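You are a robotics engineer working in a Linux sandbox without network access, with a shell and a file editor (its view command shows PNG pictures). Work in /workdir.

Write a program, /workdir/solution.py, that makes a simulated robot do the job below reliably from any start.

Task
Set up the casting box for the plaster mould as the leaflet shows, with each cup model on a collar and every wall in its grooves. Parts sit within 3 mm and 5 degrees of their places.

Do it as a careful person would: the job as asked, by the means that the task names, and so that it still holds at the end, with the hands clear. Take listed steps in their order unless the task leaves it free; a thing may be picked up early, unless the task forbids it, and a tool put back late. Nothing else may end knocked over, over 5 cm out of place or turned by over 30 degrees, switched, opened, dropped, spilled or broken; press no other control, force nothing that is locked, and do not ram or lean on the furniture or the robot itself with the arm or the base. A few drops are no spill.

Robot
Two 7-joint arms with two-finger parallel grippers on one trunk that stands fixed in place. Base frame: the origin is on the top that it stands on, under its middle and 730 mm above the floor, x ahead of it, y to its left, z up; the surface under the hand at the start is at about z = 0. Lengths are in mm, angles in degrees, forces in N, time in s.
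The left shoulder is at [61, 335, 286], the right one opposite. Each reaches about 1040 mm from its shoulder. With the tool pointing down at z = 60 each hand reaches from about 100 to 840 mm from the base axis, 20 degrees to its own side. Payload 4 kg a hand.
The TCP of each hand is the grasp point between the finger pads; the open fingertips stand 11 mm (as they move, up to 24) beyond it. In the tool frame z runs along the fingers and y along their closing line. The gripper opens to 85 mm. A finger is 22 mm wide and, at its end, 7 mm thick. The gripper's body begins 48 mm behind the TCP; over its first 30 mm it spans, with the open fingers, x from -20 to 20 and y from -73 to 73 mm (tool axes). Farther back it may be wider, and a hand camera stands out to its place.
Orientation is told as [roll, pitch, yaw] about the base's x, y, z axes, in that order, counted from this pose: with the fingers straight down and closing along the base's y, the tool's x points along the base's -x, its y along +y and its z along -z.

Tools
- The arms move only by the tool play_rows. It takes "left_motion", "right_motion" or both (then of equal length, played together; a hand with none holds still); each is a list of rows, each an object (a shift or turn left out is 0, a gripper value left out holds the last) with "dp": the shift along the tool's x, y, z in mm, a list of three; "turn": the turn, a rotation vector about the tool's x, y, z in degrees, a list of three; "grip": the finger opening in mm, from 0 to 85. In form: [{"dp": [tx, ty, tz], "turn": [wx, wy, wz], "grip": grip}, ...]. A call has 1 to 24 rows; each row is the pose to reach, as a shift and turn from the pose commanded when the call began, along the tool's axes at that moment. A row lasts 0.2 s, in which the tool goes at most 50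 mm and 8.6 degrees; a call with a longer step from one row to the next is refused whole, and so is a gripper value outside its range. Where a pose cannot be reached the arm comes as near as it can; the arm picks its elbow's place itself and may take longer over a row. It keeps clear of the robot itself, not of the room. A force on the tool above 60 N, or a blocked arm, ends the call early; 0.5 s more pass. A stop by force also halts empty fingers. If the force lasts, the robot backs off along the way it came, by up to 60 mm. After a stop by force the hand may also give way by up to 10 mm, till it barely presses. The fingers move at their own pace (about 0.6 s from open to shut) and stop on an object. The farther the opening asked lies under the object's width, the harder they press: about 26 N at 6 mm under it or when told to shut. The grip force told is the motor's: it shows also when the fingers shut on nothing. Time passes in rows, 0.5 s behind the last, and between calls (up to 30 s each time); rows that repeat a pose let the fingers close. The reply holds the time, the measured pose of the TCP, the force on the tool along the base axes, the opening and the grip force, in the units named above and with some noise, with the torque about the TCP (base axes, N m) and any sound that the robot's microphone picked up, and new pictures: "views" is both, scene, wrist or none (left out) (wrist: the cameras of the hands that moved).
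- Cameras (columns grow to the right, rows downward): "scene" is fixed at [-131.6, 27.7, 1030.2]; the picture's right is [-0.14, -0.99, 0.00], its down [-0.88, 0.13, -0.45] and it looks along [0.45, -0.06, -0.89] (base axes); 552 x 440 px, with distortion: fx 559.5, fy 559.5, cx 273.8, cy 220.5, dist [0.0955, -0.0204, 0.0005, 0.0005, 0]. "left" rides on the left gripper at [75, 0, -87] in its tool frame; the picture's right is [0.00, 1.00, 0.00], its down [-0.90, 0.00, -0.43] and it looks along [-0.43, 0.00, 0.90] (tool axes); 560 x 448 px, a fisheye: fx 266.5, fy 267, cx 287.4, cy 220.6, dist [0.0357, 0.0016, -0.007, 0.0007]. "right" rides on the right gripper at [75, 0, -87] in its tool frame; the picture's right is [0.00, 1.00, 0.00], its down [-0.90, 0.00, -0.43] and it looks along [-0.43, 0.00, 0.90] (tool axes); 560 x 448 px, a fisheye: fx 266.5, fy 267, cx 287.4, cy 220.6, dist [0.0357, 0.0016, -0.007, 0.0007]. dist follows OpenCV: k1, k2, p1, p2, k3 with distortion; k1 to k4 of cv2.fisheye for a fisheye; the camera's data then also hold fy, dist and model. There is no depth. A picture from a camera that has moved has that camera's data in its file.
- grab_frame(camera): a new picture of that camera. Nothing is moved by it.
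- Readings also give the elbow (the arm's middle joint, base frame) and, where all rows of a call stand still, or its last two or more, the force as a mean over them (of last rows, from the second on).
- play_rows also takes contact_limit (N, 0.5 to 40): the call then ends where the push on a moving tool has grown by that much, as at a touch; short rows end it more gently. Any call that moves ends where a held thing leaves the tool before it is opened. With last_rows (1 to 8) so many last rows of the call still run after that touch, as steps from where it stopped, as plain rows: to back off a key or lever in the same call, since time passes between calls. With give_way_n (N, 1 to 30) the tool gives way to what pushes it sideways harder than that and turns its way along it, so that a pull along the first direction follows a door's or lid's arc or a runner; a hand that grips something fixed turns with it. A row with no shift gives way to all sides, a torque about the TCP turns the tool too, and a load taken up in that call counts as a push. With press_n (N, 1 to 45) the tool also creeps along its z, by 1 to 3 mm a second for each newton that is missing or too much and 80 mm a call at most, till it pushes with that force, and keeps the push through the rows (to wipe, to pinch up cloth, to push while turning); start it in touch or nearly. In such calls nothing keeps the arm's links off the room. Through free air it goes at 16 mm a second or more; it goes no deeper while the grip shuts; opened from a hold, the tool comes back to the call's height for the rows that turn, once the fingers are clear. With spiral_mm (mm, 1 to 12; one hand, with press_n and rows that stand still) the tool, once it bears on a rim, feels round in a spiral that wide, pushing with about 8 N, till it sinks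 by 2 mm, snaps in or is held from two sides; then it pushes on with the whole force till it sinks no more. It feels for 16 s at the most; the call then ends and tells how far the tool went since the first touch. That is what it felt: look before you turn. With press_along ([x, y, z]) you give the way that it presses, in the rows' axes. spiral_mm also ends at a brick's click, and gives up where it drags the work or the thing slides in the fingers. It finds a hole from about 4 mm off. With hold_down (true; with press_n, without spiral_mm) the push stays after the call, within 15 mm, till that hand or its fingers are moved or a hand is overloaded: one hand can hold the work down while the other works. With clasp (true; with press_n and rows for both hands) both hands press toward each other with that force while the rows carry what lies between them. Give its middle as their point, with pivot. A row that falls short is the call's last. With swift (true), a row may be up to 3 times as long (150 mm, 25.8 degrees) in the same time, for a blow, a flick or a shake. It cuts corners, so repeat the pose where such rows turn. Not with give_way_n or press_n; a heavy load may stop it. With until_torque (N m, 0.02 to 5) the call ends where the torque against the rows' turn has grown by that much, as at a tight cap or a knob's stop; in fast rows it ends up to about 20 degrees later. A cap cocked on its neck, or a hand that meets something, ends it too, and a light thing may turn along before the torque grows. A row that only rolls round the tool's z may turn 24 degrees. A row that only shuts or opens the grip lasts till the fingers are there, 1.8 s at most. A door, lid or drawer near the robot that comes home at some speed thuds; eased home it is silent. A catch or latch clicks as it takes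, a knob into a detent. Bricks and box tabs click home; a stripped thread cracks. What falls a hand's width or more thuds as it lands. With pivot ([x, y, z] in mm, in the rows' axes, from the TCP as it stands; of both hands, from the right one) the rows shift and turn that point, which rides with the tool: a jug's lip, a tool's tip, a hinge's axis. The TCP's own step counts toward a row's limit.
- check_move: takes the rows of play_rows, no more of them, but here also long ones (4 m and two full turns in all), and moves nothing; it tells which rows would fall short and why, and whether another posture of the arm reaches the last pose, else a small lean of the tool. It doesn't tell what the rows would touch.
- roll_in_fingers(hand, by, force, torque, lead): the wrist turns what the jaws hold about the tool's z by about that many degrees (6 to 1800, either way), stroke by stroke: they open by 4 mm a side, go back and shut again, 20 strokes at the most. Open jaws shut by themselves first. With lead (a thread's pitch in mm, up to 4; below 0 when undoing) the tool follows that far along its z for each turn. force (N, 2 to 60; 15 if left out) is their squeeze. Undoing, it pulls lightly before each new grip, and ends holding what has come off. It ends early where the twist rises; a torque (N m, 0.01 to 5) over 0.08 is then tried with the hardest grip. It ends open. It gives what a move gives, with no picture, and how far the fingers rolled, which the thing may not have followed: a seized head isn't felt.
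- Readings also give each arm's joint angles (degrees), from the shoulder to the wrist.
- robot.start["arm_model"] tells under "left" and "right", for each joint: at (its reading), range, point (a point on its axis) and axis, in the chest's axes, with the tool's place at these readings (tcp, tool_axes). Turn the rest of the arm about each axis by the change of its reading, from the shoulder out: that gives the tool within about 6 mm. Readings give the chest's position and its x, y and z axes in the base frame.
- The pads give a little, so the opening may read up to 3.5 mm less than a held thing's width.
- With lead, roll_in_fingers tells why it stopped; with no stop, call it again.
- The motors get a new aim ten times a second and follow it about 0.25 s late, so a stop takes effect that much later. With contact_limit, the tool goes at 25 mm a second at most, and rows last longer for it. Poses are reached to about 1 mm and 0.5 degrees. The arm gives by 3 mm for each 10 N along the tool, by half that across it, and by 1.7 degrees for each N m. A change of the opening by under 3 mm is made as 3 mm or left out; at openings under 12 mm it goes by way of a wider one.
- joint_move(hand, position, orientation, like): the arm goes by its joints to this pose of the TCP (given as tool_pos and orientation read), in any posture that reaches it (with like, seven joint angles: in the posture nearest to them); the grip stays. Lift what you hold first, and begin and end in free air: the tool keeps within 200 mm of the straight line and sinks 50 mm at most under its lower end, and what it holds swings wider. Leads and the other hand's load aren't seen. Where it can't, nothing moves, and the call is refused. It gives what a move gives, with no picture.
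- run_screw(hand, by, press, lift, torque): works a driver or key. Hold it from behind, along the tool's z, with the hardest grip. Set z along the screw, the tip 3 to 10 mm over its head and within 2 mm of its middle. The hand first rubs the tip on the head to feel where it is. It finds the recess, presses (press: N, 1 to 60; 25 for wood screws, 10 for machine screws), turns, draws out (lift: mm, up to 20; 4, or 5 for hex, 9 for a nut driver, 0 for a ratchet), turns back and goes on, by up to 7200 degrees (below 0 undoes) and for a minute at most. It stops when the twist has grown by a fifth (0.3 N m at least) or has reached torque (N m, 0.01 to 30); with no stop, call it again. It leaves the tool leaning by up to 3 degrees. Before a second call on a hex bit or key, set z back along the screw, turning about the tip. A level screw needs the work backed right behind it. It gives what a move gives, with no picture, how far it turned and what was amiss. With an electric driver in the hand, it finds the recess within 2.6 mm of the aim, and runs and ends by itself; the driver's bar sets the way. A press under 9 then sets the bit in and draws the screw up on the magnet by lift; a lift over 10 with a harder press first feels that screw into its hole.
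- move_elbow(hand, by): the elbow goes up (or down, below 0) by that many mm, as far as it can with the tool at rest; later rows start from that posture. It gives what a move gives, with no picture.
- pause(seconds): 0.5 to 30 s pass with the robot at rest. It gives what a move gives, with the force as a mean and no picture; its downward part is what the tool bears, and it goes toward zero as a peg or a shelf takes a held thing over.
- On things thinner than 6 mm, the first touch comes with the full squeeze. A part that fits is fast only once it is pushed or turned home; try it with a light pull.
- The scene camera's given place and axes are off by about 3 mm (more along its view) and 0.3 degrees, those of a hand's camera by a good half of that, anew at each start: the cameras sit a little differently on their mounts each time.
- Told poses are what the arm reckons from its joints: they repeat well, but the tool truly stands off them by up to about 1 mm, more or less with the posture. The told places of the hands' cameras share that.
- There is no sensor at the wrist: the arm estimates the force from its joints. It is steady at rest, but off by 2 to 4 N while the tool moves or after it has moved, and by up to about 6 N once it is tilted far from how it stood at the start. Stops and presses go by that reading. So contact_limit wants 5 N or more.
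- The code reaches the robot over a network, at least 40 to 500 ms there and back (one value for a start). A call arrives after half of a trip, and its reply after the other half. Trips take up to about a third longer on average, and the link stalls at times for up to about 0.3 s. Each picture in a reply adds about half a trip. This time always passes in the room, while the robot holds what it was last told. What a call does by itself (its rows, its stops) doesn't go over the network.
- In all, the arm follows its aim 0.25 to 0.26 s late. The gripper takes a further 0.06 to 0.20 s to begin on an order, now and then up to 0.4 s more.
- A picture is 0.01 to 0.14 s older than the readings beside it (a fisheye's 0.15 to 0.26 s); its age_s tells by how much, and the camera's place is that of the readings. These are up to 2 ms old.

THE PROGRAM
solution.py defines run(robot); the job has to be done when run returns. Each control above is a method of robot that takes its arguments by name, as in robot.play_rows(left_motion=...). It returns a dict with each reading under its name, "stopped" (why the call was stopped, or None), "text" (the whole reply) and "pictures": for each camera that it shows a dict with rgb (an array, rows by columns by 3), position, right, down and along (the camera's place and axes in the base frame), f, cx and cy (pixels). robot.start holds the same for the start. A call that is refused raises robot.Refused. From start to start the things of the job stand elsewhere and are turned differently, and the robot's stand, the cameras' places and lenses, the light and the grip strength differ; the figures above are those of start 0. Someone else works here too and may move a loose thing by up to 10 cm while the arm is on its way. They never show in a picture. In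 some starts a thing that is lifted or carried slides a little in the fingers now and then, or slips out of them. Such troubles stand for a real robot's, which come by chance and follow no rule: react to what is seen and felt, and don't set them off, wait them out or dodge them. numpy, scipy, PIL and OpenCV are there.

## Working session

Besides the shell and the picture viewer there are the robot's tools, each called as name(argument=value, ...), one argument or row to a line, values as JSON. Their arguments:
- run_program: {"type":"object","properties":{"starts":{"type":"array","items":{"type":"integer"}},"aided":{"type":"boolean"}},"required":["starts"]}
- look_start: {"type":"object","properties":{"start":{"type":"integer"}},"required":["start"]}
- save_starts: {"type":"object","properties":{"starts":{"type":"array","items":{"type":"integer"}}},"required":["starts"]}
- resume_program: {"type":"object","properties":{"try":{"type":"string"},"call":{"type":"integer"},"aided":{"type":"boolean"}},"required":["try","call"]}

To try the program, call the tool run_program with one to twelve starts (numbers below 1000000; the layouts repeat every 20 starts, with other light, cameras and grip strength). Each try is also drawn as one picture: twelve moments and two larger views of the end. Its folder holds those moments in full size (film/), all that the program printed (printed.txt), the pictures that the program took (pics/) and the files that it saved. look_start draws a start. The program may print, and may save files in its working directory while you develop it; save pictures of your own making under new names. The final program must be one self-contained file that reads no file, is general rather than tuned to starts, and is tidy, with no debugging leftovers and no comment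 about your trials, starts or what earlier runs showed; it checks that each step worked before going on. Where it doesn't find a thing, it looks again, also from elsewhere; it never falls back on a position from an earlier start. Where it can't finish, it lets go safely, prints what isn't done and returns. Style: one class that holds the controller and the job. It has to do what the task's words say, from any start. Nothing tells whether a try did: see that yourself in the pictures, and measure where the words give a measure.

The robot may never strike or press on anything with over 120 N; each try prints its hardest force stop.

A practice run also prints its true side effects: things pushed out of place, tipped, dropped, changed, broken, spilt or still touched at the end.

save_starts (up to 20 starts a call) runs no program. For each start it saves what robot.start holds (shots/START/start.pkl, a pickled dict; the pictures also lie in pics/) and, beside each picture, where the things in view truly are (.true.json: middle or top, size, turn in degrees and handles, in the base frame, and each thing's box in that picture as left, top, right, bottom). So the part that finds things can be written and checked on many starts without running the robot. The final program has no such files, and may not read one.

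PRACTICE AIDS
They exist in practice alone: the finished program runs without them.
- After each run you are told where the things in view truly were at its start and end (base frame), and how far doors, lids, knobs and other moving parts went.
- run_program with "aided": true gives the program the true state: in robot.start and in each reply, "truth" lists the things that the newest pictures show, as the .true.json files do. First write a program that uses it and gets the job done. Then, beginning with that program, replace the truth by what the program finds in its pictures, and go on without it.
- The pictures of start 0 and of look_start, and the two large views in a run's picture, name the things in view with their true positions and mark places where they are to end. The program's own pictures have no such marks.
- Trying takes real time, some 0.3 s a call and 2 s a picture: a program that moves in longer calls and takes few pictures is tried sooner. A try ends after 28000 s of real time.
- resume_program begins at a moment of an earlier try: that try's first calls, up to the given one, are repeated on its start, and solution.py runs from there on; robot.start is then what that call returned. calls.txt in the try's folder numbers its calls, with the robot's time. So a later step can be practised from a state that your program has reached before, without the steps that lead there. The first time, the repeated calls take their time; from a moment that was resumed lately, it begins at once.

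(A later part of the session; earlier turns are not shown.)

```bash
cd /workdir && ls && wc -l src/*.py && cat src/a_geometry.py src/b_shapes.py
```

```text
cam.py
dev.py
devtail.py
dims.py
jm.py
kin.py
mk.sh
mv.py
pics
runs
sheet.py
shots
show.py
showlog.py
sim.py
solution.py
src
start0
t1.py
t10.py
t11.py
t12.py
t2.py
t3.py
t4.py
t5.py
t6.py
t7.py
t8.py
t9.py
view
  131 src/a_geometry.py
  170 src/b_shapes.py
  203 src/c_vision.py
  151 src/d_search.py
   89 src/e_arm.py
   67 src/f_plan.py
  389 src/g_job.py
 1200 total
"""Sets up the casting box: collars, cup models, corner posts, walls and tie bars, in the leaflet's order.

Every part is found by fitting a model of its edges to the pictures of the hand cameras. Poses are 4 x 4
matrices; lengths are in mm and angles in degrees. A part's frame lies in the middle of its underside.
"""
from functools import lru_cache
from itertools import product
from types import SimpleNamespace as Record

import cv2
import numpy as np
from scipy.ndimage import gaussian_filter1d
from scipy.spatial import ConvexHull
from scipy.spatial.transform import Rotation

HANDS = ("left", "right")
UP = np.array([0.0, 0.0, 1.0])
TOOL_DOWN = np.diag([-1.0, 1.0, -1.0, 1.0])


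# ---------------------------------------------------------------- poses and convex solids

def shift(x=0.0, y=0.0, z=0.0):
    pose = np.eye(4)
    pose[:3, 3] = x, y, z
    return pose


def turn(x=0.0, y=0.0, z=0.0):
    """The pose of a rotation vector."""
    pose = np.eye(4)
    pose[:3, :3] = cv2.Rodrigues(np.radians([x, y, z]))[0]
    return pose


def inverse(pose):
    result = np.eye(4)
    result[:3, :3] = pose[:3, :3].T
    result[:3, 3] = -pose[:3, :3].T @ pose[:3, 3]
    return result


def carry(pose, points):
    return np.asarray(points, float) @ pose[:3, :3].T + pose[:3, 3]


def rotation_of(pose):
    return Rotation.from_matrix(pose[:3, :3]).as_rotvec(degrees=True)


def nudged(pose, step):
    """The pose after a shift and a turn along its own axes."""
    return pose @ shift(*step[:3]) @ turn(*step[3:])


def step_between(start, end):
    relative = inverse(start) @ end
    return np.r_[relative[:3, 3], rotation_of(relative)]


def between(start, end, share):
    return nudged(start, share * step_between(start, end))


def unit(vectors):
    return vectors / (np.linalg.norm(vectors, axis=-1, keepdims=True) + 1e-12)


def tilt_of(pose):
    return np.degrees(np.arccos(np.clip(pose[2, 2], -1, 1)))


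def yaw_of(pose):
    return np.degrees(np.arctan2(pose[1, 0], pose[0, 0]))


def solid(corners):
    """The convex body round some points, as planes whose normals point outward."""
    corners = np.asarray(corners, float)
    planes = np.unique(ConvexHull(corners).equations.round(5), axis=0)
    middle = (corners.min(0) + corners.max(0)) / 2
    return Record(corners=corners, normals=planes[:, :3], offsets=planes[:, 3], middle=middle,
                  radius=np.linalg.norm(corners - middle, axis=1).max())


def box(xs, ys, zs):
    return solid(list(product(xs, ys, zs)))


def revolved(profile, x=0.0, y=0.0):
    angles = np.radians(np.arange(0, 360, 22.5))
    return solid([(x + r * np.cos(a), y + r * np.sin(a), z) for r, z in profile for a in angles])


def gap(body, points):
    """How far the points lie outside the solid; never too much, and below 0 inside it."""
    return (points @ body.normals.T + body.offsets).max(axis=-1)


def crosses(body, points, eye, margin):
    """Which sight lines from the points to the eye pass through the solid, grown by the margin."""
    height = points @ body.normals.T + body.offsets - margin
    rise = (eye - points) @ body.normals.T
    share = -height / np.where(np.abs(rise) < 1e-9, 1e-9, rise)
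    enters = np.where(rise < -1e-9, share, 0.0).max(axis=1)
    leaves = np.where(rise >= -1e-9, share, 1.0).min(axis=1)
    return np.maximum(enters, 0.0) < np.minimum(leaves, 1.0)


def skin(body, spacing):
    """Points spread over the surface of a solid."""
    low, high = body.corners.min(0), body.corners.max(0)
    axes = [np.linspace(a, b, int((b - a) / spacing) + 2) for a, b in zip(low, high)]
    points = np.stack(np.meshgrid(*axes), -1).reshape(-1, 3)
    heights = points @ body.normals.T + body.offsets
    depth = heights.max(axis=1)
    points = points - depth[:, None] * body.normals[heights.argmax(axis=1)]
    keep = (np.abs(depth) < 0.55 * spacing) & (gap(body, points) < 0.5)
    return np.vstack([body.corners, points[keep]])


def clearances(points, obstacles, enough):
    """The least distance from the points to each of the (pose, solid) obstacles, up to what is enough."""
    low, high = points.min(0), points.max(0)
    least = np.full(len(obstacles), float(enough))
    for index, (pose, body) in enumerate(obstacles):
        middle = carry(pose, body.middle)
        if np.linalg.norm(middle - np.clip(middle, low, high)) < body.radius + enough:
            near = points[((points - middle) ** 2).sum(axis=1) < (body.radius + enough) ** 2]
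            least[index] = gap(body, carry(inverse(pose), near)).min(initial=enough)
    return least

# ---------------------------------------------------------------- the parts and the hand

BOARD = Record(length=840.0, width=300.0, top=12.0)
BASE = Record(length=250.0, width=174.0, top=20.0, floor=8.0, socket=27.3, socket_x=97.4, socket_y=59.5,
              pin_x=41.0, pin_radius=4.85, pin_top=48.0)
COLLAR = Record(radius=28.0, height=14.0, hole=5.3)
POST = Record(half=13.0, height=97.0, chamfer=2.0, groove=5.0, groove_depth=7.0, pin=-2.0, pin_radius=4.0,
              pin_top=111.0)
WALL = Record(long=182.0, short=106.0, thickness=6.0, height=84.0)
HOLDER = Record(floor=12.0, bay=((-62, 62), (-30, 30), (-12, 21)))
BAR = Record(hole_x=62.0, hole=4.5, end=11.5, height=13.0, half=8.0)
RED_PROFILE = ((23.9, 0), (23.8, 16), (23.2, 24), (21.8, 32), (19.4, 40), (15.5, 47), (13.1, 48), (12.3, 51))
GREY_PROFILE = ((24, 0), (23.8, 16), (23.3, 22), (20.8, 28), (17.8, 33), (12.3, 36), (9, 37), (8.9, 40))


def line(start, end, spacing):
    """Samples of a straight edge, as rows of place and direction; its very ends are left out."""
    start, end = np.array(start, float), np.array(end, float)
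    length = np.linalg.norm(end - start)
    trim = min(1.5, length / 3) / length
    shares = np.linspace(trim, 1 - trim, max(2, round(length / spacing)))[:, None]
    return np.hstack([start + shares * (end - start), np.tile((end - start) / length, (len(shares), 1))])


def loop(corners, z, spacing):
    return np.vstack([line((*a, z), (*b, z), spacing) for a, b in zip(corners, corners[1:] + corners[:1])])


def rectangle(half_x, half_y, x=0.0, y=0.0):
    return [(x - half_x, y - half_y), (x + half_x, y - half_y), (x + half_x, y + half_y), (x - half_x, y + half_y)]


def circle(radius, z, count, x=0.0, y=0.0):
    angles = np.linspace(0, 2 * np.pi, count, endpoint=False)
    cos, sin = np.cos(angles), np.sin(angles)
    return np.column_stack([x + radius * cos, y + radius * sin, z + 0 * cos, -sin, cos, 0 * cos])


def uprights(corners, low, high, spacing):
    return np.vstack([line((*corner, low), (*corner, high), spacing) for corner in corners])


def flank(profile, spacing, x=0.0, y=0.0):
    """Samples of a turned surface, as rows of axis x, axis y, radius, height and the normal's two parts."""
    rows = []
    for (r0, z0), (r1, z1) in zip(profile, profile[1:]):
        length = np.hypot(r1 - r0, z1 - z0)
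        count = max(1, round(length / spacing))
        rows += [(x, y, r0 + share * (r1 - r0), z0 + share * (z1 - z0), (z1 - z0) / length, (r0 - r1) / length)
                 for share in (np.arange(count) + 0.5) / count]
    return np.array(rows)


def shape(solids, edges, tint, period, flanks=(), girth=None):
    """A part's model.

    The tint is the logarithm of red over green and of green over blue. The part looks alike, or nearly, when it is
    turned by the period; 0 stands for a round one. The girth is its outline from above, where its edges don't give it.
    """
    edges = np.vstack(edges)
    return Record(solids=solids, edges=edges, tint=np.array(tint), period=period,
                  flanks=np.vstack([np.zeros((0, 6)), *flanks]), girth=edges if girth is None else np.vstack(girth),
                  skin=np.vstack([skin(body, max(5.0, body.radius / 20)) for body in solids]))


def board_shape():
    x, y = BOARD.length / 2, BOARD.width / 2
    return shape([box((-x, x), (-y, y), (0, BOARD.top))], [loop(rectangle(x, y), BOARD.top, 6)], (0.08, 0.17), 180)


def base_shape():
    x, y = BASE.length / 2, BASE.width / 2
    pin = ((BASE.pin_radius, BASE.top), (BASE.pin_radius, BASE.pin_top))
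    top = [loop(rectangle(x, y), BASE.top, 3)]
    top += [loop(rectangle(BASE.socket / 2, BASE.socket / 2, a * BASE.socket_x, b * BASE.socket_y), BASE.top, 4)
            for a, b in product((-1, 1), repeat=2)]
    pins = [circle(BASE.pin_radius, BASE.pin_top - 1, 12, a * BASE.pin_x) for a in (-1, 1)]
    return shape([box((-x, x), (-y, y), (0, BASE.top))] + [revolved(pin, a * BASE.pin_x) for a in (-1, 1)],
                 [*top, *pins, loop(rectangle(x, y), 0, 8)], (-0.28, -0.05), 180,
                 [flank(pin, 4, a * BASE.pin_x) for a in (-1, 1)], top)


def collar_shape():
    profile = ((COLLAR.radius, 0), (COLLAR.radius, COLLAR.height))
    rims = [circle(radius, z, count) for z in (COLLAR.height, 0) for radius, count in
            ((COLLAR.radius, 72), (COLLAR.hole, 20))]
    return shape([revolved(profile)], rims, (0.09, 0.67), 0, [flank(profile, 3)], rims[:3])


def cup_shape(profile, tint):
    foot, top = circle(*profile[0], 60), circle(*profile[-1], 36)
    return shape([revolved(profile)], [foot, top], tint, 0, [flank(profile, 1.5)], [foot, circle(*profile[2], 60)])


def post_shape():
    """The grooves lie in the faces toward +x and +y."""
    h, g, d = POST.half, POST.groove, POST.half - POST.groove_depth
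    top = [(-h, -h), (h, -h), (h, -g), (d, -g), (d, g), (h, g), (h, h), (g, h), (g, d), (-g, d), (-g, h), (-h, h)]
    pin = ((POST.pin_radius, POST.height), (POST.pin_radius, POST.pin_top))
    edges = [loop(top, POST.height, 1.5), loop(rectangle(h, h), POST.chamfer, 1.5),
             uprights(rectangle(h, h), POST.chamfer, POST.height, 4),
             circle(POST.pin_radius, POST.pin_top - 0.7, 12, POST.pin, POST.pin)]
    return shape([box((-h, h), (-h, h), (0, POST.height)), revolved(pin, POST.pin, POST.pin)], edges, (-0.02, -0.02),
                 90, [flank(pin, 3, POST.pin, POST.pin)], [loop(rectangle(h, h), z, 2) for z in (0, POST.height)])


def wall_shape(length):
    x, y = length / 2, WALL.thickness / 2
    top = [loop(rectangle(x, y), WALL.height, 3)]
    top += [line((a * x, -y, WALL.height), (a * x, y, WALL.height), 0.6) for a in (-1, 1)]
    return shape([box((-x, x), (-y, y), (0, WALL.height))], [*top, uprights(rectangle(x, y), 20, WALL.height, 4)],
                 (-0.03, -0.04), 180, girth=top)


def bar_shape():
    end = ((BAR.end, 0), (BAR.end, BAR.height))
    x = BAR.hole_x - np.sqrt(BAR.end ** 2 - BAR.half ** 2)
    edges = [line((-x, y, z), (x, y, z), 3) for y in (-BAR.half, BAR.half) for z in (0, BAR.height)]
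    for side in (-BAR.hole_x, BAR.hole_x):
        rims = np.vstack([circle(BAR.end, z, 36, side) for z in (0, BAR.height)])
        edges += [rims[np.abs(rims[:, 0]) > x + 1], circle(BAR.hole, BAR.height, 20, side)]
    solids = [box((-x, x), (-BAR.half, BAR.half), (0, BAR.height))]
    return shape(solids + [revolved(end, side) for side in (-BAR.hole_x, BAR.hole_x)], edges, (0.77, 0.13), 180)


SHAPES = {"board": board_shape(), "base": base_shape(), "collar": collar_shape(),
          "red cup": cup_shape(RED_PROFILE, (0.45, 0.26)), "grey cup": cup_shape(GREY_PROFILE, (-0.03, -0.07)),
          "post": post_shape(), "long wall": wall_shape(WALL.long), "short wall": wall_shape(WALL.short),
          "tie bar": bar_shape()}


def solids_of(kind, pose):
    return [(pose, body) for body in SHAPES[kind].solids]


def fingertip(opening):
    """How far the fingertips stand beyond the TCP; they swing on links."""
    return 11.0 + 0.95 * (np.sqrt(57.15 ** 2 - (opening / 2 - 4.9) ** 2) - 43.0)


@lru_cache(maxsize=None)
def hand_shape(opening):
    """The hand in the tool frame. Its camera sees the solids called jaws."""
    g, tip = opening / 2, fingertip(opening)
    elbow = (62.0 + 0.07 * (85 - opening), -87.0 + 0.27 * (85 - opening))
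    outer = [(g + 3, tip - 39), (g + 14, tip - 38), (g + 33, tip - 49), (g + 33, tip - 57), (elbow[0] + 7, elbow[1]),
             (elbow[0], elbow[1] - 8), (30, -92)]
    inner = [(g + 1, tip - 46), (g + 16, tip - 46), (21, -80), (5, -80)]
    jaws = [box((-20, 20), (-24, 24), (-102, -50)), box((-20, 20), (-38, 38), (-102, -60))]
    for side in (-1, 1):
        jaws += [box((-11, 11), (side * g, side * (g + 7)), (tip - 40, tip)),
                 box((-9, 9), (side * (g + 6), side * (g + 14)), (tip - 42, tip - 7)),
                 solid([(x, side * y, z) for y, z in outer for x in (-14, 14)]),
                 solid([(x, side * y, z) for y, z in inner for x in (-20, 20)])]
    body = [revolved(((39, -100), (42, -250))), box((58, 94), (-16, 16), (-116, -84)),
            box((30, 62), (-6, 6), (-128, -100)), box((-59, -35), (-22, 22), (-122, -84)),
            box((30, 80), (-48, 48), (-170, -140))]
    return Record(jaws=jaws, skin=np.vstack([skin(b, 6.0) for b in jaws] + [skin(b, 12.0) for b in body]))



def pads_shape(opening):
    """The edges of the wide open finger pads that the hand's camera sees best, in the tool frame."""
    g, edges = opening / 2 + 0.4, []
    for side in (-1, 1):
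        inner, outer = side * g, side * (g + 6.5)
        edges += [line((-7, inner, 11.9), (7, inner, 11.9), 1), line((-11.4, inner, -24), (-11.4, inner, 4), 1.5),
                  line((9.7, inner, 9.85), (9.7, outer, 9.85), 0.5), line((10.7, outer, -2), (10.7, outer, 8), 1)]
    return Record(solids=[], edges=np.vstack(edges), flanks=np.zeros((0, 6)))
```

```bash
cd /workdir && cat src/c_vision.py src/d_search.py
```

```text
# ---------------------------------------------------------------- pictures

CHANNELS = np.array([[0.33, 0.34, 0.33], [1.0, -1.0, 0.0], [0.5, 0.5, -1.0]], np.float32)
FIELD = np.radians(59.0)


def make_view(picture, tool, opening, mount):
    """A hand camera's picture. The mount is the correction of the camera's told place, and is shared.

    The gripper's body, at the bottom of the picture, serves as the grey that tints are counted from.
    """
    told = np.eye(4)
    u, _, vt = np.linalg.svd(np.column_stack([picture["right"], picture["down"], picture["along"]]))
    told[:3, :3], told[:3, 3] = u @ vt, picture["position"]
    rgb = np.asarray(picture["rgb"], np.float32)
    tints = -np.diff(np.log(cv2.GaussianBlur(rgb, (0, 0), 1.0) + 6.0), axis=2)
    rows, columns = rgb.shape[:2]
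    grey = np.median(tints[rows * 9 // 10:, columns * 2 // 5:columns * 3 // 5], axis=(0, 1))
    return Record(tool=tool, opening=opening, told=told, mount=mount, channels=rgb @ CHANNELS.T, tints=tints - grey,
                  size=np.array([columns, rows]), focal=np.array([picture["f"], picture["fy"]]),
                  centre=np.array([picture["cx"], picture["cy"]]), lens=np.asarray(picture["dist"], float)[:4],
                  field=None, levels={})


def camera_of(view):
    return view.told @ view.mount


def project(view, points):
    """The pixels of points in a fisheye picture, and which of them lie in its field."""
    local = carry(inverse(camera_of(view)), points)
    across = np.hypot(local[..., 0], local[..., 1]) + 1e-9
    angle = np.arctan2(across, local[..., 2])
    radius = angle * np.polyval([*view.lens[::-1], 1.0], angle ** 2)
    pixels = local[..., :2] * (radius / across)[..., None] * view.focal + view.centre
    return pixels, (angle < FIELD) & (pixels > 3).all(axis=-1) & (pixels < view.size - 4).all(axis=-1)


def sample(image, pixels):
    pixels = pixels.astype(np.float32)
    return cv2.remap(image, pixels[..., 0], pixels[..., 1], cv2.INTER_LINEAR, borderMode=cv2.BORDER_REPLICATE)


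def unblocked(view, points, blockers, margin):
    """Which points are not hidden by the (pose, solid) blockers."""
    eye = camera_of(view)[:3, 3]
    free = np.ones(len(points), bool)
    rays = unit(points - eye)
    for pose, body in blockers:
        toward = carry(pose, body.middle) - eye
        near = free & (np.linalg.norm(np.cross(rays, toward), axis=1) < body.radius + abs(margin))
        if near.any():
            back = inverse(pose)
            free[near] = ~crosses(body, carry(back, points[near]), carry(back, eye), margin)
    return free


def sight(view, blockers=(), frame=np.eye(4)):
    """A view, the frame that a part is fixed in while it is taken, and what may hide the part."""
    return view, frame, [(view.tool, body) for body in hand_shape(round(view.opening)).jaws] + list(blockers)


def outline(form, eye):
    """Points on a shape's edges and contours as seen from the eye, and their directions across them."""
    points = form.edges[:, :3]
    across = unit(np.cross(form.edges[:, 3:], points - eye))
    x, y, radius, z, outward, upward = form.flanks.T
    distance = np.hypot(eye[0] - x, eye[1] - y) + 1e-9
    cos = (outward * radius - upward * (eye[2] - z)) / (outward * distance + 1e-9)
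    seen = np.abs(cos) < 0.98
    for side in (-1, 1):
        angle = np.arctan2(eye[1] - y, eye[0] - x) + side * np.arccos(np.clip(cos, -1, 1))
        c, s = np.cos(angle), np.sin(angle)
        points = np.vstack([points, np.column_stack([x + radius * c, y + radius * s, z])[seen]])
        across = np.vstack([across, np.column_stack([outward * c, outward * s, upward])[seen]])
    return points, across


def find_edges(view, form, pose, blockers, reach):
    """Looks across each visible piece of a shape's outline, up to reach pixels, for steps of colour.

    Gives the outline's points, how their pixels move across the outline per mm, and the offsets and weights of the
    three best steps at each.
    """
    eye = camera_of(view)[:3, 3]
    points, across = outline(form, carry(inverse(pose), eye))
    points, across = carry(pose, points), across @ pose[:3, :3].T
    seen = project(view, points)[1]
    seen[seen] = unblocked(view, points[seen], [(pose, body) for body in form.solids], -0.35)
    seen[seen] = unblocked(view, points[seen], blockers, 1.5)
    points, across = points[seen], across[seen]
    if not len(points):
        return Record(points=points, slopes=points, offsets=points, weights=points)
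    pixels = project(view, points)[0]
    along = unit(project(view, points + 0.1 * np.cross(across, unit(points - eye)))[0] - pixels)
    normal = np.column_stack([-along[:, 1], along[:, 0]])
    slopes = across * ((project(view, points + 0.1 * across)[0] - pixels) * normal).sum(axis=1)[:, None] / 0.1
    steps = np.arange(-reach - 2, reach + 2.1, 0.5)
    track = pixels[:, None] + steps[None, :, None] * normal[:, None]
    colours = sum(sample(view.channels, track + side * along[:, None]) for side in (-1, 0, 1)) / 3
    change = np.linalg.norm(gaussian_filter1d(colours, 1.6, axis=1, order=1, mode="nearest"), axis=2) * 2
    before, here, after = change[:, :-2], change[:, 1:-1], change[:, 2:]
    peak = (here > before) & (here >= after) & (np.abs(steps[1:-1]) <= reach)
    offsets = steps[1:-1] + 0.25 * (before - after) / np.minimum(before - 2 * here + after, -1e-6)
    faint = 1.0 + 0.02 * colours[:, 1:-1, 0]
    weights = peak * here ** 2 / (here ** 2 + faint ** 2) * np.sqrt(here / (here.max(axis=1, keepdims=True) + 1e-6))
    best = np.argsort(-weights, axis=1)[:, :3]
    return Record(points=points, slopes=slopes, offsets=np.take_along_axis(offsets, best, 1),
                  weights=np.take_along_axis(weights, best, 1))


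def steps_of(found):
    return np.vstack([edges.offsets for edges in found]), np.vstack([edges.weights for edges in found])


def jacobian(edges, frame):
    """How the edges move in the picture when their points are nudged along the axes of a frame."""
    slopes = edges.slopes @ frame[:3, :3]
    return np.hstack([slopes, np.radians(np.cross(carry(inverse(frame), edges.points), slopes))])


def matches(offsets, weights, predicted, tolerance):
    """For each point the step that agrees best with its predicted offset, and how well it does."""
    agreement = weights * np.exp(-0.5 * ((offsets - predicted[..., None]) / tolerance) ** 2)
    best = agreement.argmax(axis=-1)[..., None]
    chosen = np.take_along_axis(np.broadcast_to(offsets, agreement.shape), best, -1)
    return chosen[..., 0], np.take_along_axis(agreement, best, -1)[..., 0]


def solve(rows, offsets, weights, step, prior, spread, tolerances):
    """Robust least squares for the step that takes the edges to the steps of colour, held by a prior."""
    stiffness = np.diag(1.0 / np.asarray(spread, float) ** 2)
    for tolerance in tolerances:
        for _ in range(3):
            chosen, trust = matches(offsets, weights, rows @ step, tolerance)
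            weighted = rows.T * trust / max(1.0, tolerance ** 2)
            step = np.linalg.solve(weighted @ rows + stiffness, weighted @ chosen + stiffness @ prior)
    return step


def best_trial(rows, offsets, weights, search):
    """Of a grid of steps, as wide as the search, the one that the most edges agree with."""
    some = slice(None, None, 1 + len(rows) // 300)
    counts = np.minimum(6, np.ceil(search * np.percentile(np.abs(rows), 90, axis=0) / 2.0)).astype(int)
    trials = np.array(list(product(*[np.arange(-n, n + 1) * wide / max(n, 1) for wide, n in zip(search, counts)])))
    return trials[matches(offsets[some], weights[some], trials @ rows[some].T, 1.8)[1].sum(axis=1).argmax()]


def fit(kind, guess, sights, spread, search=(0,) * 6, pivot=np.eye(4)):
    """Fits a part to pictures, and tells how much of its visible outline the pictures bear out.

    Spread and search are shifts and turns along the axes of the pivot, a frame on the part: how far the guess may be
    off, and how far to try first.
    """
    form, pose, search = SHAPES[kind], guess, np.array(search, float)
    body = form.solids[0]
    scale = max(view.focal[0] / np.linalg.norm(carry(frame @ guess, body.middle) - view.told[:3, 3])
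                for view, frame, _ in sights)
    widest = 1.2 * scale * (search[:3].max() + np.radians(search[3:].max()) * body.radius)
    for stage, tolerances in enumerate(((2.5, 1.8, 1.2), (1.5, 1.0, 0.8), (0.8, 0.7))):
        reach = (4 + min(28, round(widest)), 4, 3)[stage]
        found = [find_edges(view, form, frame @ pose, blockers, reach) for view, frame, blockers in sights]
        rows = np.vstack([jacobian(edges, frame @ pose @ pivot) for edges, (_, frame, _) in zip(found, sights)])
        offsets, weights = steps_of(found)
        if len(rows) < 12:
            return Record(pose=guess, support=0.0, count=len(rows))
        step = best_trial(rows, offsets, weights, search) if stage == 0 else np.zeros(6)
        step = solve(rows, offsets, weights, step, step_between(pose @ pivot, guess @ pivot), spread, tolerances)
        pose = nudged(pose @ pivot, step) @ inverse(pivot)
    return Record(pose=pose, support=matches(offsets, weights, rows @ step, 1.0)[1].mean(), count=len(rows))


def tint_error(kind, pose, sights):
    """How far the tint that the pictures show in the middle of a part lies from its own."""
    form, tints = SHAPES[kind], []
    middle = form.solids[0].middle
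    for view, frame, blockers in sights:
        points = carry(frame @ pose, middle + 0.65 * (form.skin[::1 + len(form.skin) // 150] - middle))
        pixels, seen = project(view, points)
        seen[seen] = unblocked(view, points[seen], blockers, 1.5)
        tints.append(sample(view.tints, pixels[None])[0, seen])
    tints = np.vstack(tints)
    return np.linalg.norm(np.median(tints, axis=0) - form.tint) if len(tints) else 0.0


def calibrate(views, base=None):
    """Corrects the views' shared mount by the open finger pads and, if it is given, by the base seen both ways."""
    mount, spread = views[0].mount, (2, 2, 2, 0.12, 0.12, 0.15, 5, 5, 5, 2, 2, 2)
    for stage, tolerances in enumerate(((2, 1.5), (1.5, 1), (1, 0.8))):
        found, rows = [], []
        for view in views:
            found.append(find_edges(view, pads_shape(view.opening), view.tool, [], 4 if stage else 14))
            rows.append(np.pad(-jacobian(found[-1], camera_of(view)), ((0, 0), (0, 6))))
            if base is not None:
                found.append(find_edges(view, SHAPES["base"], base, sight(view)[2], 4))
                rows.append(np.hstack([-jacobian(found[-1], camera_of(view)), jacobian(found[-1], base)]))
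        rows, (offsets, weights) = np.vstack(rows), steps_of(found)
        search = np.r_[[5, 5, 6] if base is None and stage == 0 else [0, 0, 0], np.zeros(9)]
        step = solve(rows, offsets, weights, best_trial(rows, offsets, weights, search),
                     np.r_[step_between(mount, np.eye(4)), np.zeros(6)], spread, tolerances)
        mount[:] = nudged(mount, step[:6])
        base = None if base is None else nudged(base, step[6:])


# ---------------------------------------------------------------- searching the table

CELL = 2.0
GRID = np.stack(np.meshgrid(np.arange(30, 600, CELL), np.arange(-640, 640, CELL), indexing="ij"), -1)
TINT_TOLERANCE = 0.22
CONVINCING = 0.5


def open_field(view):
    """The part of a picture that the hand's own jaws leave free."""
    field = np.ones(view.size[::-1], np.float32)
    for body in hand_shape(round(view.opening)).jaws:
        pixels = project(view, carry(view.tool, skin(body, 10.0)))[0]
        cv2.fillConvexPoly(field, cv2.convexHull(pixels.round().astype(np.int32)), 0.0)
    return cv2.erode(field, np.ones((11, 11), np.uint8))


def level_map(view, z):
    """A picture laid flat on the level z: its edges as doubled angles, its tints, and how well it sees each cell."""
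    if z not in view.levels:
        if view.field is None:
            view.field = open_field(view)
        points = np.dstack([GRID, np.full(GRID.shape[:2], z)]).astype(np.float32)
        pixels, seen = project(view, points)
        rays = camera_of(view)[:3, 3] - points
        sharpness = (rays[..., 2] / np.linalg.norm(rays, axis=2)) ** 4
        channels = cv2.GaussianBlur(sample(cv2.GaussianBlur(view.channels, (0, 0), 0.8), pixels), (0, 0), 0.6)
        dx, dy = np.gradient(channels, axis=(0, 1))
        xx, xy, yy = (dx * dx).sum(axis=2), (dx * dy).sum(axis=2), (dy * dy).sum(axis=2)
        edges = np.dstack([xx - yy, 2 * xy]) / (xx + yy + (1.0 + 0.025 * channels[..., 0]) ** 2)[..., None]
        layers = np.dstack([edges, sample(view.tints, pixels), seen * sample(view.field, pixels) * sharpness])
        view.levels[z] = layers.astype(np.float16)
    return view.levels[z].astype(np.float32)


def edge_map(views, z, tint):
    """The edges on the level z that border on the tint, as the mean over the views."""
    total, weight = 0.0, 0.03
    for view in views:
        layers = level_map(view, z)
        likeness = np.exp(-((layers[..., 2:4] - tint) ** 2).sum(axis=2) / TINT_TOLERANCE ** 2).astype(np.float32)
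        total = total + layers[..., :2] * (cv2.dilate(likeness, np.ones((5, 5), np.uint8)) * layers[..., 4])[..., None]
        weight = weight + layers[..., 4]
    return total / weight[..., None]


def stencil(samples, half):
    """Samples of level edges, drawn as the doubled angles of their normals."""
    layers = np.zeros((2 * half + 1, 2 * half + 1, 2), np.float32)
    doubled = -np.column_stack([samples[:, 3] ** 2 - samples[:, 4] ** 2, 2 * samples[:, 3] * samples[:, 4]])
    cells = samples[:, :2] / CELL + half
    for corner in product((0, 1), repeat=2):
        index = np.floor(cells).astype(int) + corner
        np.add.at(layers, tuple(index.T), doubled * (1 - np.abs(cells - index)).prod(axis=1)[:, None])
    return layers


def proposals(kind, views, floor, allowed, count, headings=None):
    """The upright poses on a floor, in the allowed cells, at which the views best show a part's girth."""
    form = SHAPES[kind]
    half = int(np.linalg.norm(form.girth[:, :2], axis=1).max() / CELL) + 2
    maps = {z: edge_map(views, floor + z, form.tint) for z in np.unique(form.girth[:, 2])}
    if headings is None:
        headings = np.arange(0, form.period or 1, np.degrees(1.8 / half))
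    scores, yaws = np.zeros(GRID.shape[:2]), np.zeros(GRID.shape[:2])
    for heading in headings:
        samples = np.hstack([carry(turn(z=heading), form.girth[:, :3]), carry(turn(z=heading), form.girth[:, 3:])])
        stencils = {z: stencil(samples[form.girth[:, 2] == z], half) for z in maps}
        score = sum(cv2.filter2D(maps[z][..., k], -1, stencils[z][..., k], borderType=cv2.BORDER_CONSTANT)
                    for z in maps for k in (0, 1)) * allowed / len(samples)
        yaws[score > scores] = heading
        scores = np.maximum(scores, score)
    poses = []
    while len(poses) < count and scores.max() > 0.08:
        cell = np.unravel_index(scores.argmax(), scores.shape)
        poses.append(shift(*GRID[cell], floor) @ turn(z=yaws[cell]))
        scores[np.linalg.norm(GRID - GRID[cell], axis=2) < 20] = 0
    return poses


def board_edge(board, points):
    """How far points lie beyond the board's nearest edge, and the way out over that edge."""
    local = (points - board[:2, 3]) @ board[:2, :2]
    beyond = np.abs(local) - (BOARD.length / 2, BOARD.width / 2)
    nearest = beyond == beyond.max(axis=-1, keepdims=True)
    return beyond.max(axis=-1), unit(nearest * np.sign(local)) @ board[:2, :2].T


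def stances(kind, pose, board):
    """The ways in which a part may stand about there, each with how loosely it is to be fitted."""
    level = (4, 4, 0.3, 0.1, 0.1, 3)
    if kind == "post":
        return [(pose @ turn(z=yaw), level) for yaw in (0, 90, 180, 270)]
    if SHAPES[kind].period:
        return [(pose, {"base": (4, 4, 1, 1, 1, 3), "tie bar": level}.get(kind, (4, 4, 0.3, 1, 0.1, 3)))]
    (x, y), radius = pose[:2, 3], np.abs(SHAPES[kind].girth[:, 0]).max()
    beyond, outward = board_edge(board, pose[:2, 3])
    found = [(shift(x, y, z), level) for z, borne in ((BOARD.top, beyond < 6), (0, beyond > radius - 8)) if borne]
    if -12 < beyond < radius + 6:
        slope = BOARD.top / (radius + np.clip(beyond, 2, radius))
        heading = turn(z=np.degrees(np.arctan2(outward[1], outward[0])))
        found.append((shift(x, y, radius * slope) @ heading @ turn(y=np.degrees(np.arcsin(slope))), (5, 5, 1, 2, 4, 1)))
    return found


def sights_of(kind, pose, views, blockers):
    """The sights of the views that have a part near their middle, the nearest first."""
    middle = carry(pose, SHAPES[kind].solids[0].middle)
    near = [view for view in views if project(view, middle)[1]]
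    near.sort(key=lambda view: np.linalg.norm(view.told[:3, 3] - middle))
    return [sight(view, blockers) for view in near[:4]]


def identify(kind, guesses, views, blockers, search):
    """The best fit from the (pose, spread) guesses; None where the views don't show that place."""
    sights = sights_of(kind, guesses[0][0], views, blockers)
    if not sights:
        return None
    search = (search, search, 0, 0, 0, 0)
    best = max((fit(kind, pose, sights, spread, search) for pose, spread in guesses), key=lambda found: found.support)
    if tint_error(kind, best.pose, sights) > 1.2 * TINT_TOLERANCE:
        best.support = 0.0
    return best if best.count >= 30 else None


def free_cells(blockers):
    """The cells that lie clear of the (pose, solid) blockers."""
    free = np.ones(GRID.shape[:2], np.uint8)
    for pose, body in blockers:
        cells = (carry(pose, body.corners)[:, :2] - GRID[0, 0]) / CELL
        cv2.fillConvexPoly(free, cv2.convexHull(cells[:, ::-1].round().astype(np.int32)), 0)
    return cv2.erode(free, np.ones((3, 3), np.uint8)) > 0


def discover(kind, count, views, board, blockers):
    """The poses of up to so many parts of a kind that the views show beside the blockers."""
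    beyond = board_edge(board, GRID)[0]
    allowed = free_cells(blockers) & (GRID[..., 0] < board[0, 3] + BOARD.width / 2)
    floors = [(BOARD.top + HOLDER.floor * ("wall" in kind), beyond < 15)]
    if not SHAPES[kind].period:
        floors.append((0.0, beyond >= 15))
    fits = [identify(kind, stances(kind, pose, board), views, blockers, 6)
            for floor, cells in floors for pose in proposals(kind, views, floor, allowed & cells, count + 2)]
    poses = []
    for found in sorted(filter(None, fits), key=lambda found: -found.support):
        apart = all(np.linalg.norm(found.pose[:2, 3] - pose[:2, 3]) > 24 for pose in poses)
        if found.support > CONVINCING and apart:
            poses.append(found.pose)
    return poses[:count]
```

```bash
cd /workdir && cat src/e_arm.py src/f_plan.py
```

```text
# ---------------------------------------------------------------- the arms and the room

WRIST = 310.0
LINK_RADIUS = 50.0
TABLE = box((-200, 900), (-900, 900), (-30, 0))
MAST = [revolved(((53, 0), (53, 85))), box((-70, 84), (-28, 28), (78, 105)), revolved(((22, 100), (22, 1000)), 5)]
ARM_FOOT = [revolved(((49, 0), (49, 210))), revolved(((49, 190), (72, 240), (72, 340)))]
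HOLDER_BAY = box(*HOLDER.bay)
BOARD_AND_MARGIN = box((-423, 423), (-153, 153), (-12, BOARD.top))
SHELF = box((50, 400), (-900, 900), (605, 1000))
LEAFLET = solid([(x, y, z) for x, z in ((160, 0), (310, 265), (400, 265), (400, 0)) for y in (-400, 400)])


def make_arm(start, hand):
    model = start["arm_model"][hand]
    chest, tool = shift(*start["chest position"]), shift(*model["tcp"])
    chest[:3, :3], tool[:3, :3] = np.transpose(start["chest axes"]), np.transpose(model["tool_axes"])
    return Record(at=np.array(model["at"]), points=carry(chest, model["point"]), limits=np.array(model["range"]),
                  axes=unit(np.array(model["axis"]) @ chest[:3, :3].T), tool=chest @ tool)


def forward(arm, angles):
    """The tool's pose at these joint angles, and a point and the axis of each joint."""
    pose, points, axes = np.eye(4), [], []
    for point, axis, angle in zip(arm.points, arm.axes, angles - arm.at):
        points.append(carry(pose, point))
        axes.append(pose[:3, :3] @ axis)
        joint = turn(*(axis * angle))
        joint[:3, 3] = point - joint[:3, :3] @ point
        pose = pose @ joint
    return pose @ arm.tool, np.array(points), np.array(axes)


def reach(arm, goal, angles, free):
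    """The joint angles near the given ones that take the tool to the goal by the free joints, or None."""
    angles = np.array(angles, float)
    for _ in range(20):
        tool, points, axes = forward(arm, angles)
        error = np.r_[goal[:3, 3] - tool[:3, 3], WRIST * np.radians(rotation_of(goal @ inverse(tool)))]
        if np.linalg.norm(error) < 0.3:
            angles[6] = (angles[6] + 180) % 360 - 180
            return angles if ((angles > arm.limits[:, 0] + 3) & (angles < arm.limits[:, 1] - 3)).all() else None
        rates = np.hstack([np.cross(axes, tool[:3, 3] - points), WRIST * axes]).T[:, free]
        step = np.degrees(np.linalg.solve(rates.T @ rates + 25 * np.eye(len(free)), rates.T @ error))
        angles[free] += step * min(1.0, 25 / np.abs(step).max())
    return None


def elbow_up(arm, goal, swivel):
    """The joint angles that reach the goal with the elbow up and swivelled so far, or None."""
    toward = carry(goal, (0, 0, -WRIST)) - arm.points[1]
    angles = np.array([arm.axes[0, 2] * np.degrees(np.arctan2(toward[1], toward[0])), 20, swivel, 110, 0, 50, 0])
    tool, _, axes = forward(arm, angles)
    angles[6] = yaw_of(inverse(tool) @ goal) * np.sign(axes[6] @ tool[:3, 2])
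    angles = reach(arm, goal, angles, [0, 1, 3, 4, 5, 6])
    return angles if angles is not None and angles[5] > 10 and abs(angles[4]) < 100 else None


def link_clearance(arm, angles, obstacles):
    """How far the upper arm, the forearm and the wrist keep from the obstacles."""
    tool, points, _ = forward(arm, angles)
    joints = (points[2], points[3], points[5], carry(tool, (0, 0, -200)))
    centres = np.vstack([np.linspace(a, b, 10) for a, b in zip(joints, joints[1:])])
    return clearances(centres, obstacles, LINK_RADIUS + 30).min() - LINK_RADIUS


def route(arm, start, end, margin, splits=3):
    """The joint angles to pass through so that the margin, a function of them, holds up on the way; or None."""
    needed = min(0.0, margin(start) - 3, margin(end) - 3)
    count = int(np.abs(end - start).max() / 8) + 4
    if all(margin(angles) >= needed for angles in np.linspace(start, end, count)[1:-1]):
        return [end]
    halfway = forward(arm, (start + end) / 2)[0]
    straight = (forward(arm, start)[0] + forward(arm, end)[0])[:3, 3] / 2
    detours = ((0, 0, 0), (0, 0, 20), (40, 0, 10), (-40, 0, 10), (90, 0, 10)) if splits else ()
    for detour in detours:
        halfway[:3, 3] = straight + detour
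        middle = reach(arm, halfway, (start + end) / 2, list(range(7)))
        if middle is not None and margin(middle) > needed + 2:
            legs = route(arm, start, middle, margin, splits - 1), route(arm, middle, end, margin, splits - 1)
            if all(legs):
                return legs[0] + legs[1]
    return None


def tool_pose(x, y, z, yaw=0.0, pitch=0.0):
    return shift(x, y, z) @ turn(z=yaw) @ turn(y=pitch) @ TOOL_DOWN


# ---------------------------------------------------------------- grips and places

def grasps(width, low, headings, leans, offsets=(0,)):
    """Ways to hold a part, the plainest first: tool poses in its frame, with the fingertips so low on it."""
    found = []
    for lean, offset, heading in product(leans, offsets, headings):
        slant = np.sin(np.radians(lean))
        tips = turn(z=heading) @ shift(offset - 8 * slant, 0, low + 11 * abs(slant)) @ turn(y=lean) @ TOOL_DOWN
        found.append(Record(tool=tips @ shift(z=-fingertip(width)), cost=0.7 * abs(lean) + 0.7 * abs(offset)))
    return Record(width=width, ways=sorted(found, key=lambda way: way.cost))


ALL_ROUND, LEANS = range(0, 360, 15), (0, 15, -15, 25, -25, 35, 45)
GRASPS = {"collar": grasps(56, 3, ALL_ROUND, LEANS), "red cup": grasps(48, 5, ALL_ROUND, LEANS),
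          "grey cup": grasps(48, 5, ALL_ROUND, LEANS), "post": grasps(26, 64, (0, 90, 180, 270), LEANS),
          "long wall": grasps(6, 54, (0, 180), (0, 15, -15)), "short wall": grasps(6, 54, (0, 180), (0, 15, -15)),
          "tie bar": grasps(16, 2.5, (0, 180), LEANS, (0, 15, -15, 30, -30))}


def make_places():
    """The places on the base, step by step as the leaflet has them.

    Entry is the height above its seat at which a part first meets the box; posts are the corners that it spans.
    """
    def place(kind, seat, entry, headings, posts=()):
        return Record(kind=kind, seat=seat, entry=entry, headings=headings, posts=posts, part=None)

    x, y, collars, post_top = BASE.socket_x, BASE.socket_y, BASE.top + COLLAR.height, BASE.floor + POST.height
    corners = [place("post", shift(a * x, b * y, BASE.floor) @ turn(z=yaw), BASE.top - BASE.floor, (0,))
               for a, b, yaw in ((-1, -1, 0), (1, -1, 90), (1, 1, 180), (-1, 1, 270))]
    sides = [(shift(y=-y), corners[:2]), (shift(y=y), corners[2:])]
    ends = [(shift(x=x) @ turn(z=90), corners[1:3]), (shift(x=-x) @ turn(z=90), corners[::3])]
    return [[place("collar", shift(a * BASE.pin_x, 0, BASE.top), BASE.pin_top - BASE.top, ALL_ROUND) for a in (-1, 1)],
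            [place(kind, shift(a * BASE.pin_x, 0, collars), BASE.pin_top - collars, ALL_ROUND)
             for kind, a in (("red cup", -1), ("grey cup", 1))],
            corners,
            *[[place(kind, seat @ shift(z=BASE.top), post_top - BASE.top, (0, 180), posts) for seat, posts in spans]
              for kind, spans in (("long wall", sides), ("short wall", ends))],
            [place("tie bar", shift(x=np.sign(seat[0, 3]) * -POST.pin, z=post_top) @ seat, POST.pin_top - POST.height,
                   (0, 180), posts) for seat, posts in ends]]


def seat_of(place):
    """A place's seat on the base, moved along with the tops of its posts as they were last seen to stand."""
    if not place.posts:
        return place.seat
    top = (0, 0, POST.height)
    due, seen = (np.array([carry(inverse(place.seat) @ pose, top) for pose in poses]) for poses in
                 ([post.seat for post in place.posts], [post.part.seat for post in place.posts]))
    x, y, _ = (seen - due).mean(axis=0)
    return place.seat @ shift(x, y) @ turn(z=np.degrees(np.diff(seen[:, 1] - due[:, 1])[0] / np.diff(due[:, 0])[0]))


def misfit(place, seat):
    """By how many mm and degrees a part's seat on the base is off its place."""
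    form, relative = SHAPES[place.kind], inverse(place.seat) @ seat
    angle = min(np.linalg.norm(rotation_of(relative @ turn(z=heading))) for heading in place.headings)
    middle = form.solids[0].middle
    return np.linalg.norm(carry(relative, middle) - middle), angle if form.period else tilt_of(relative)


def squared(grip, planned):
    """A part's pose in the tool frame once the pads have shut on it: they centre it and turn it to their faces."""
    x, _, z, _, pitch, _ = step_between(np.eye(4), grip @ inverse(planned))
    return shift(x, 0, z) @ turn(y=pitch) @ planned
```

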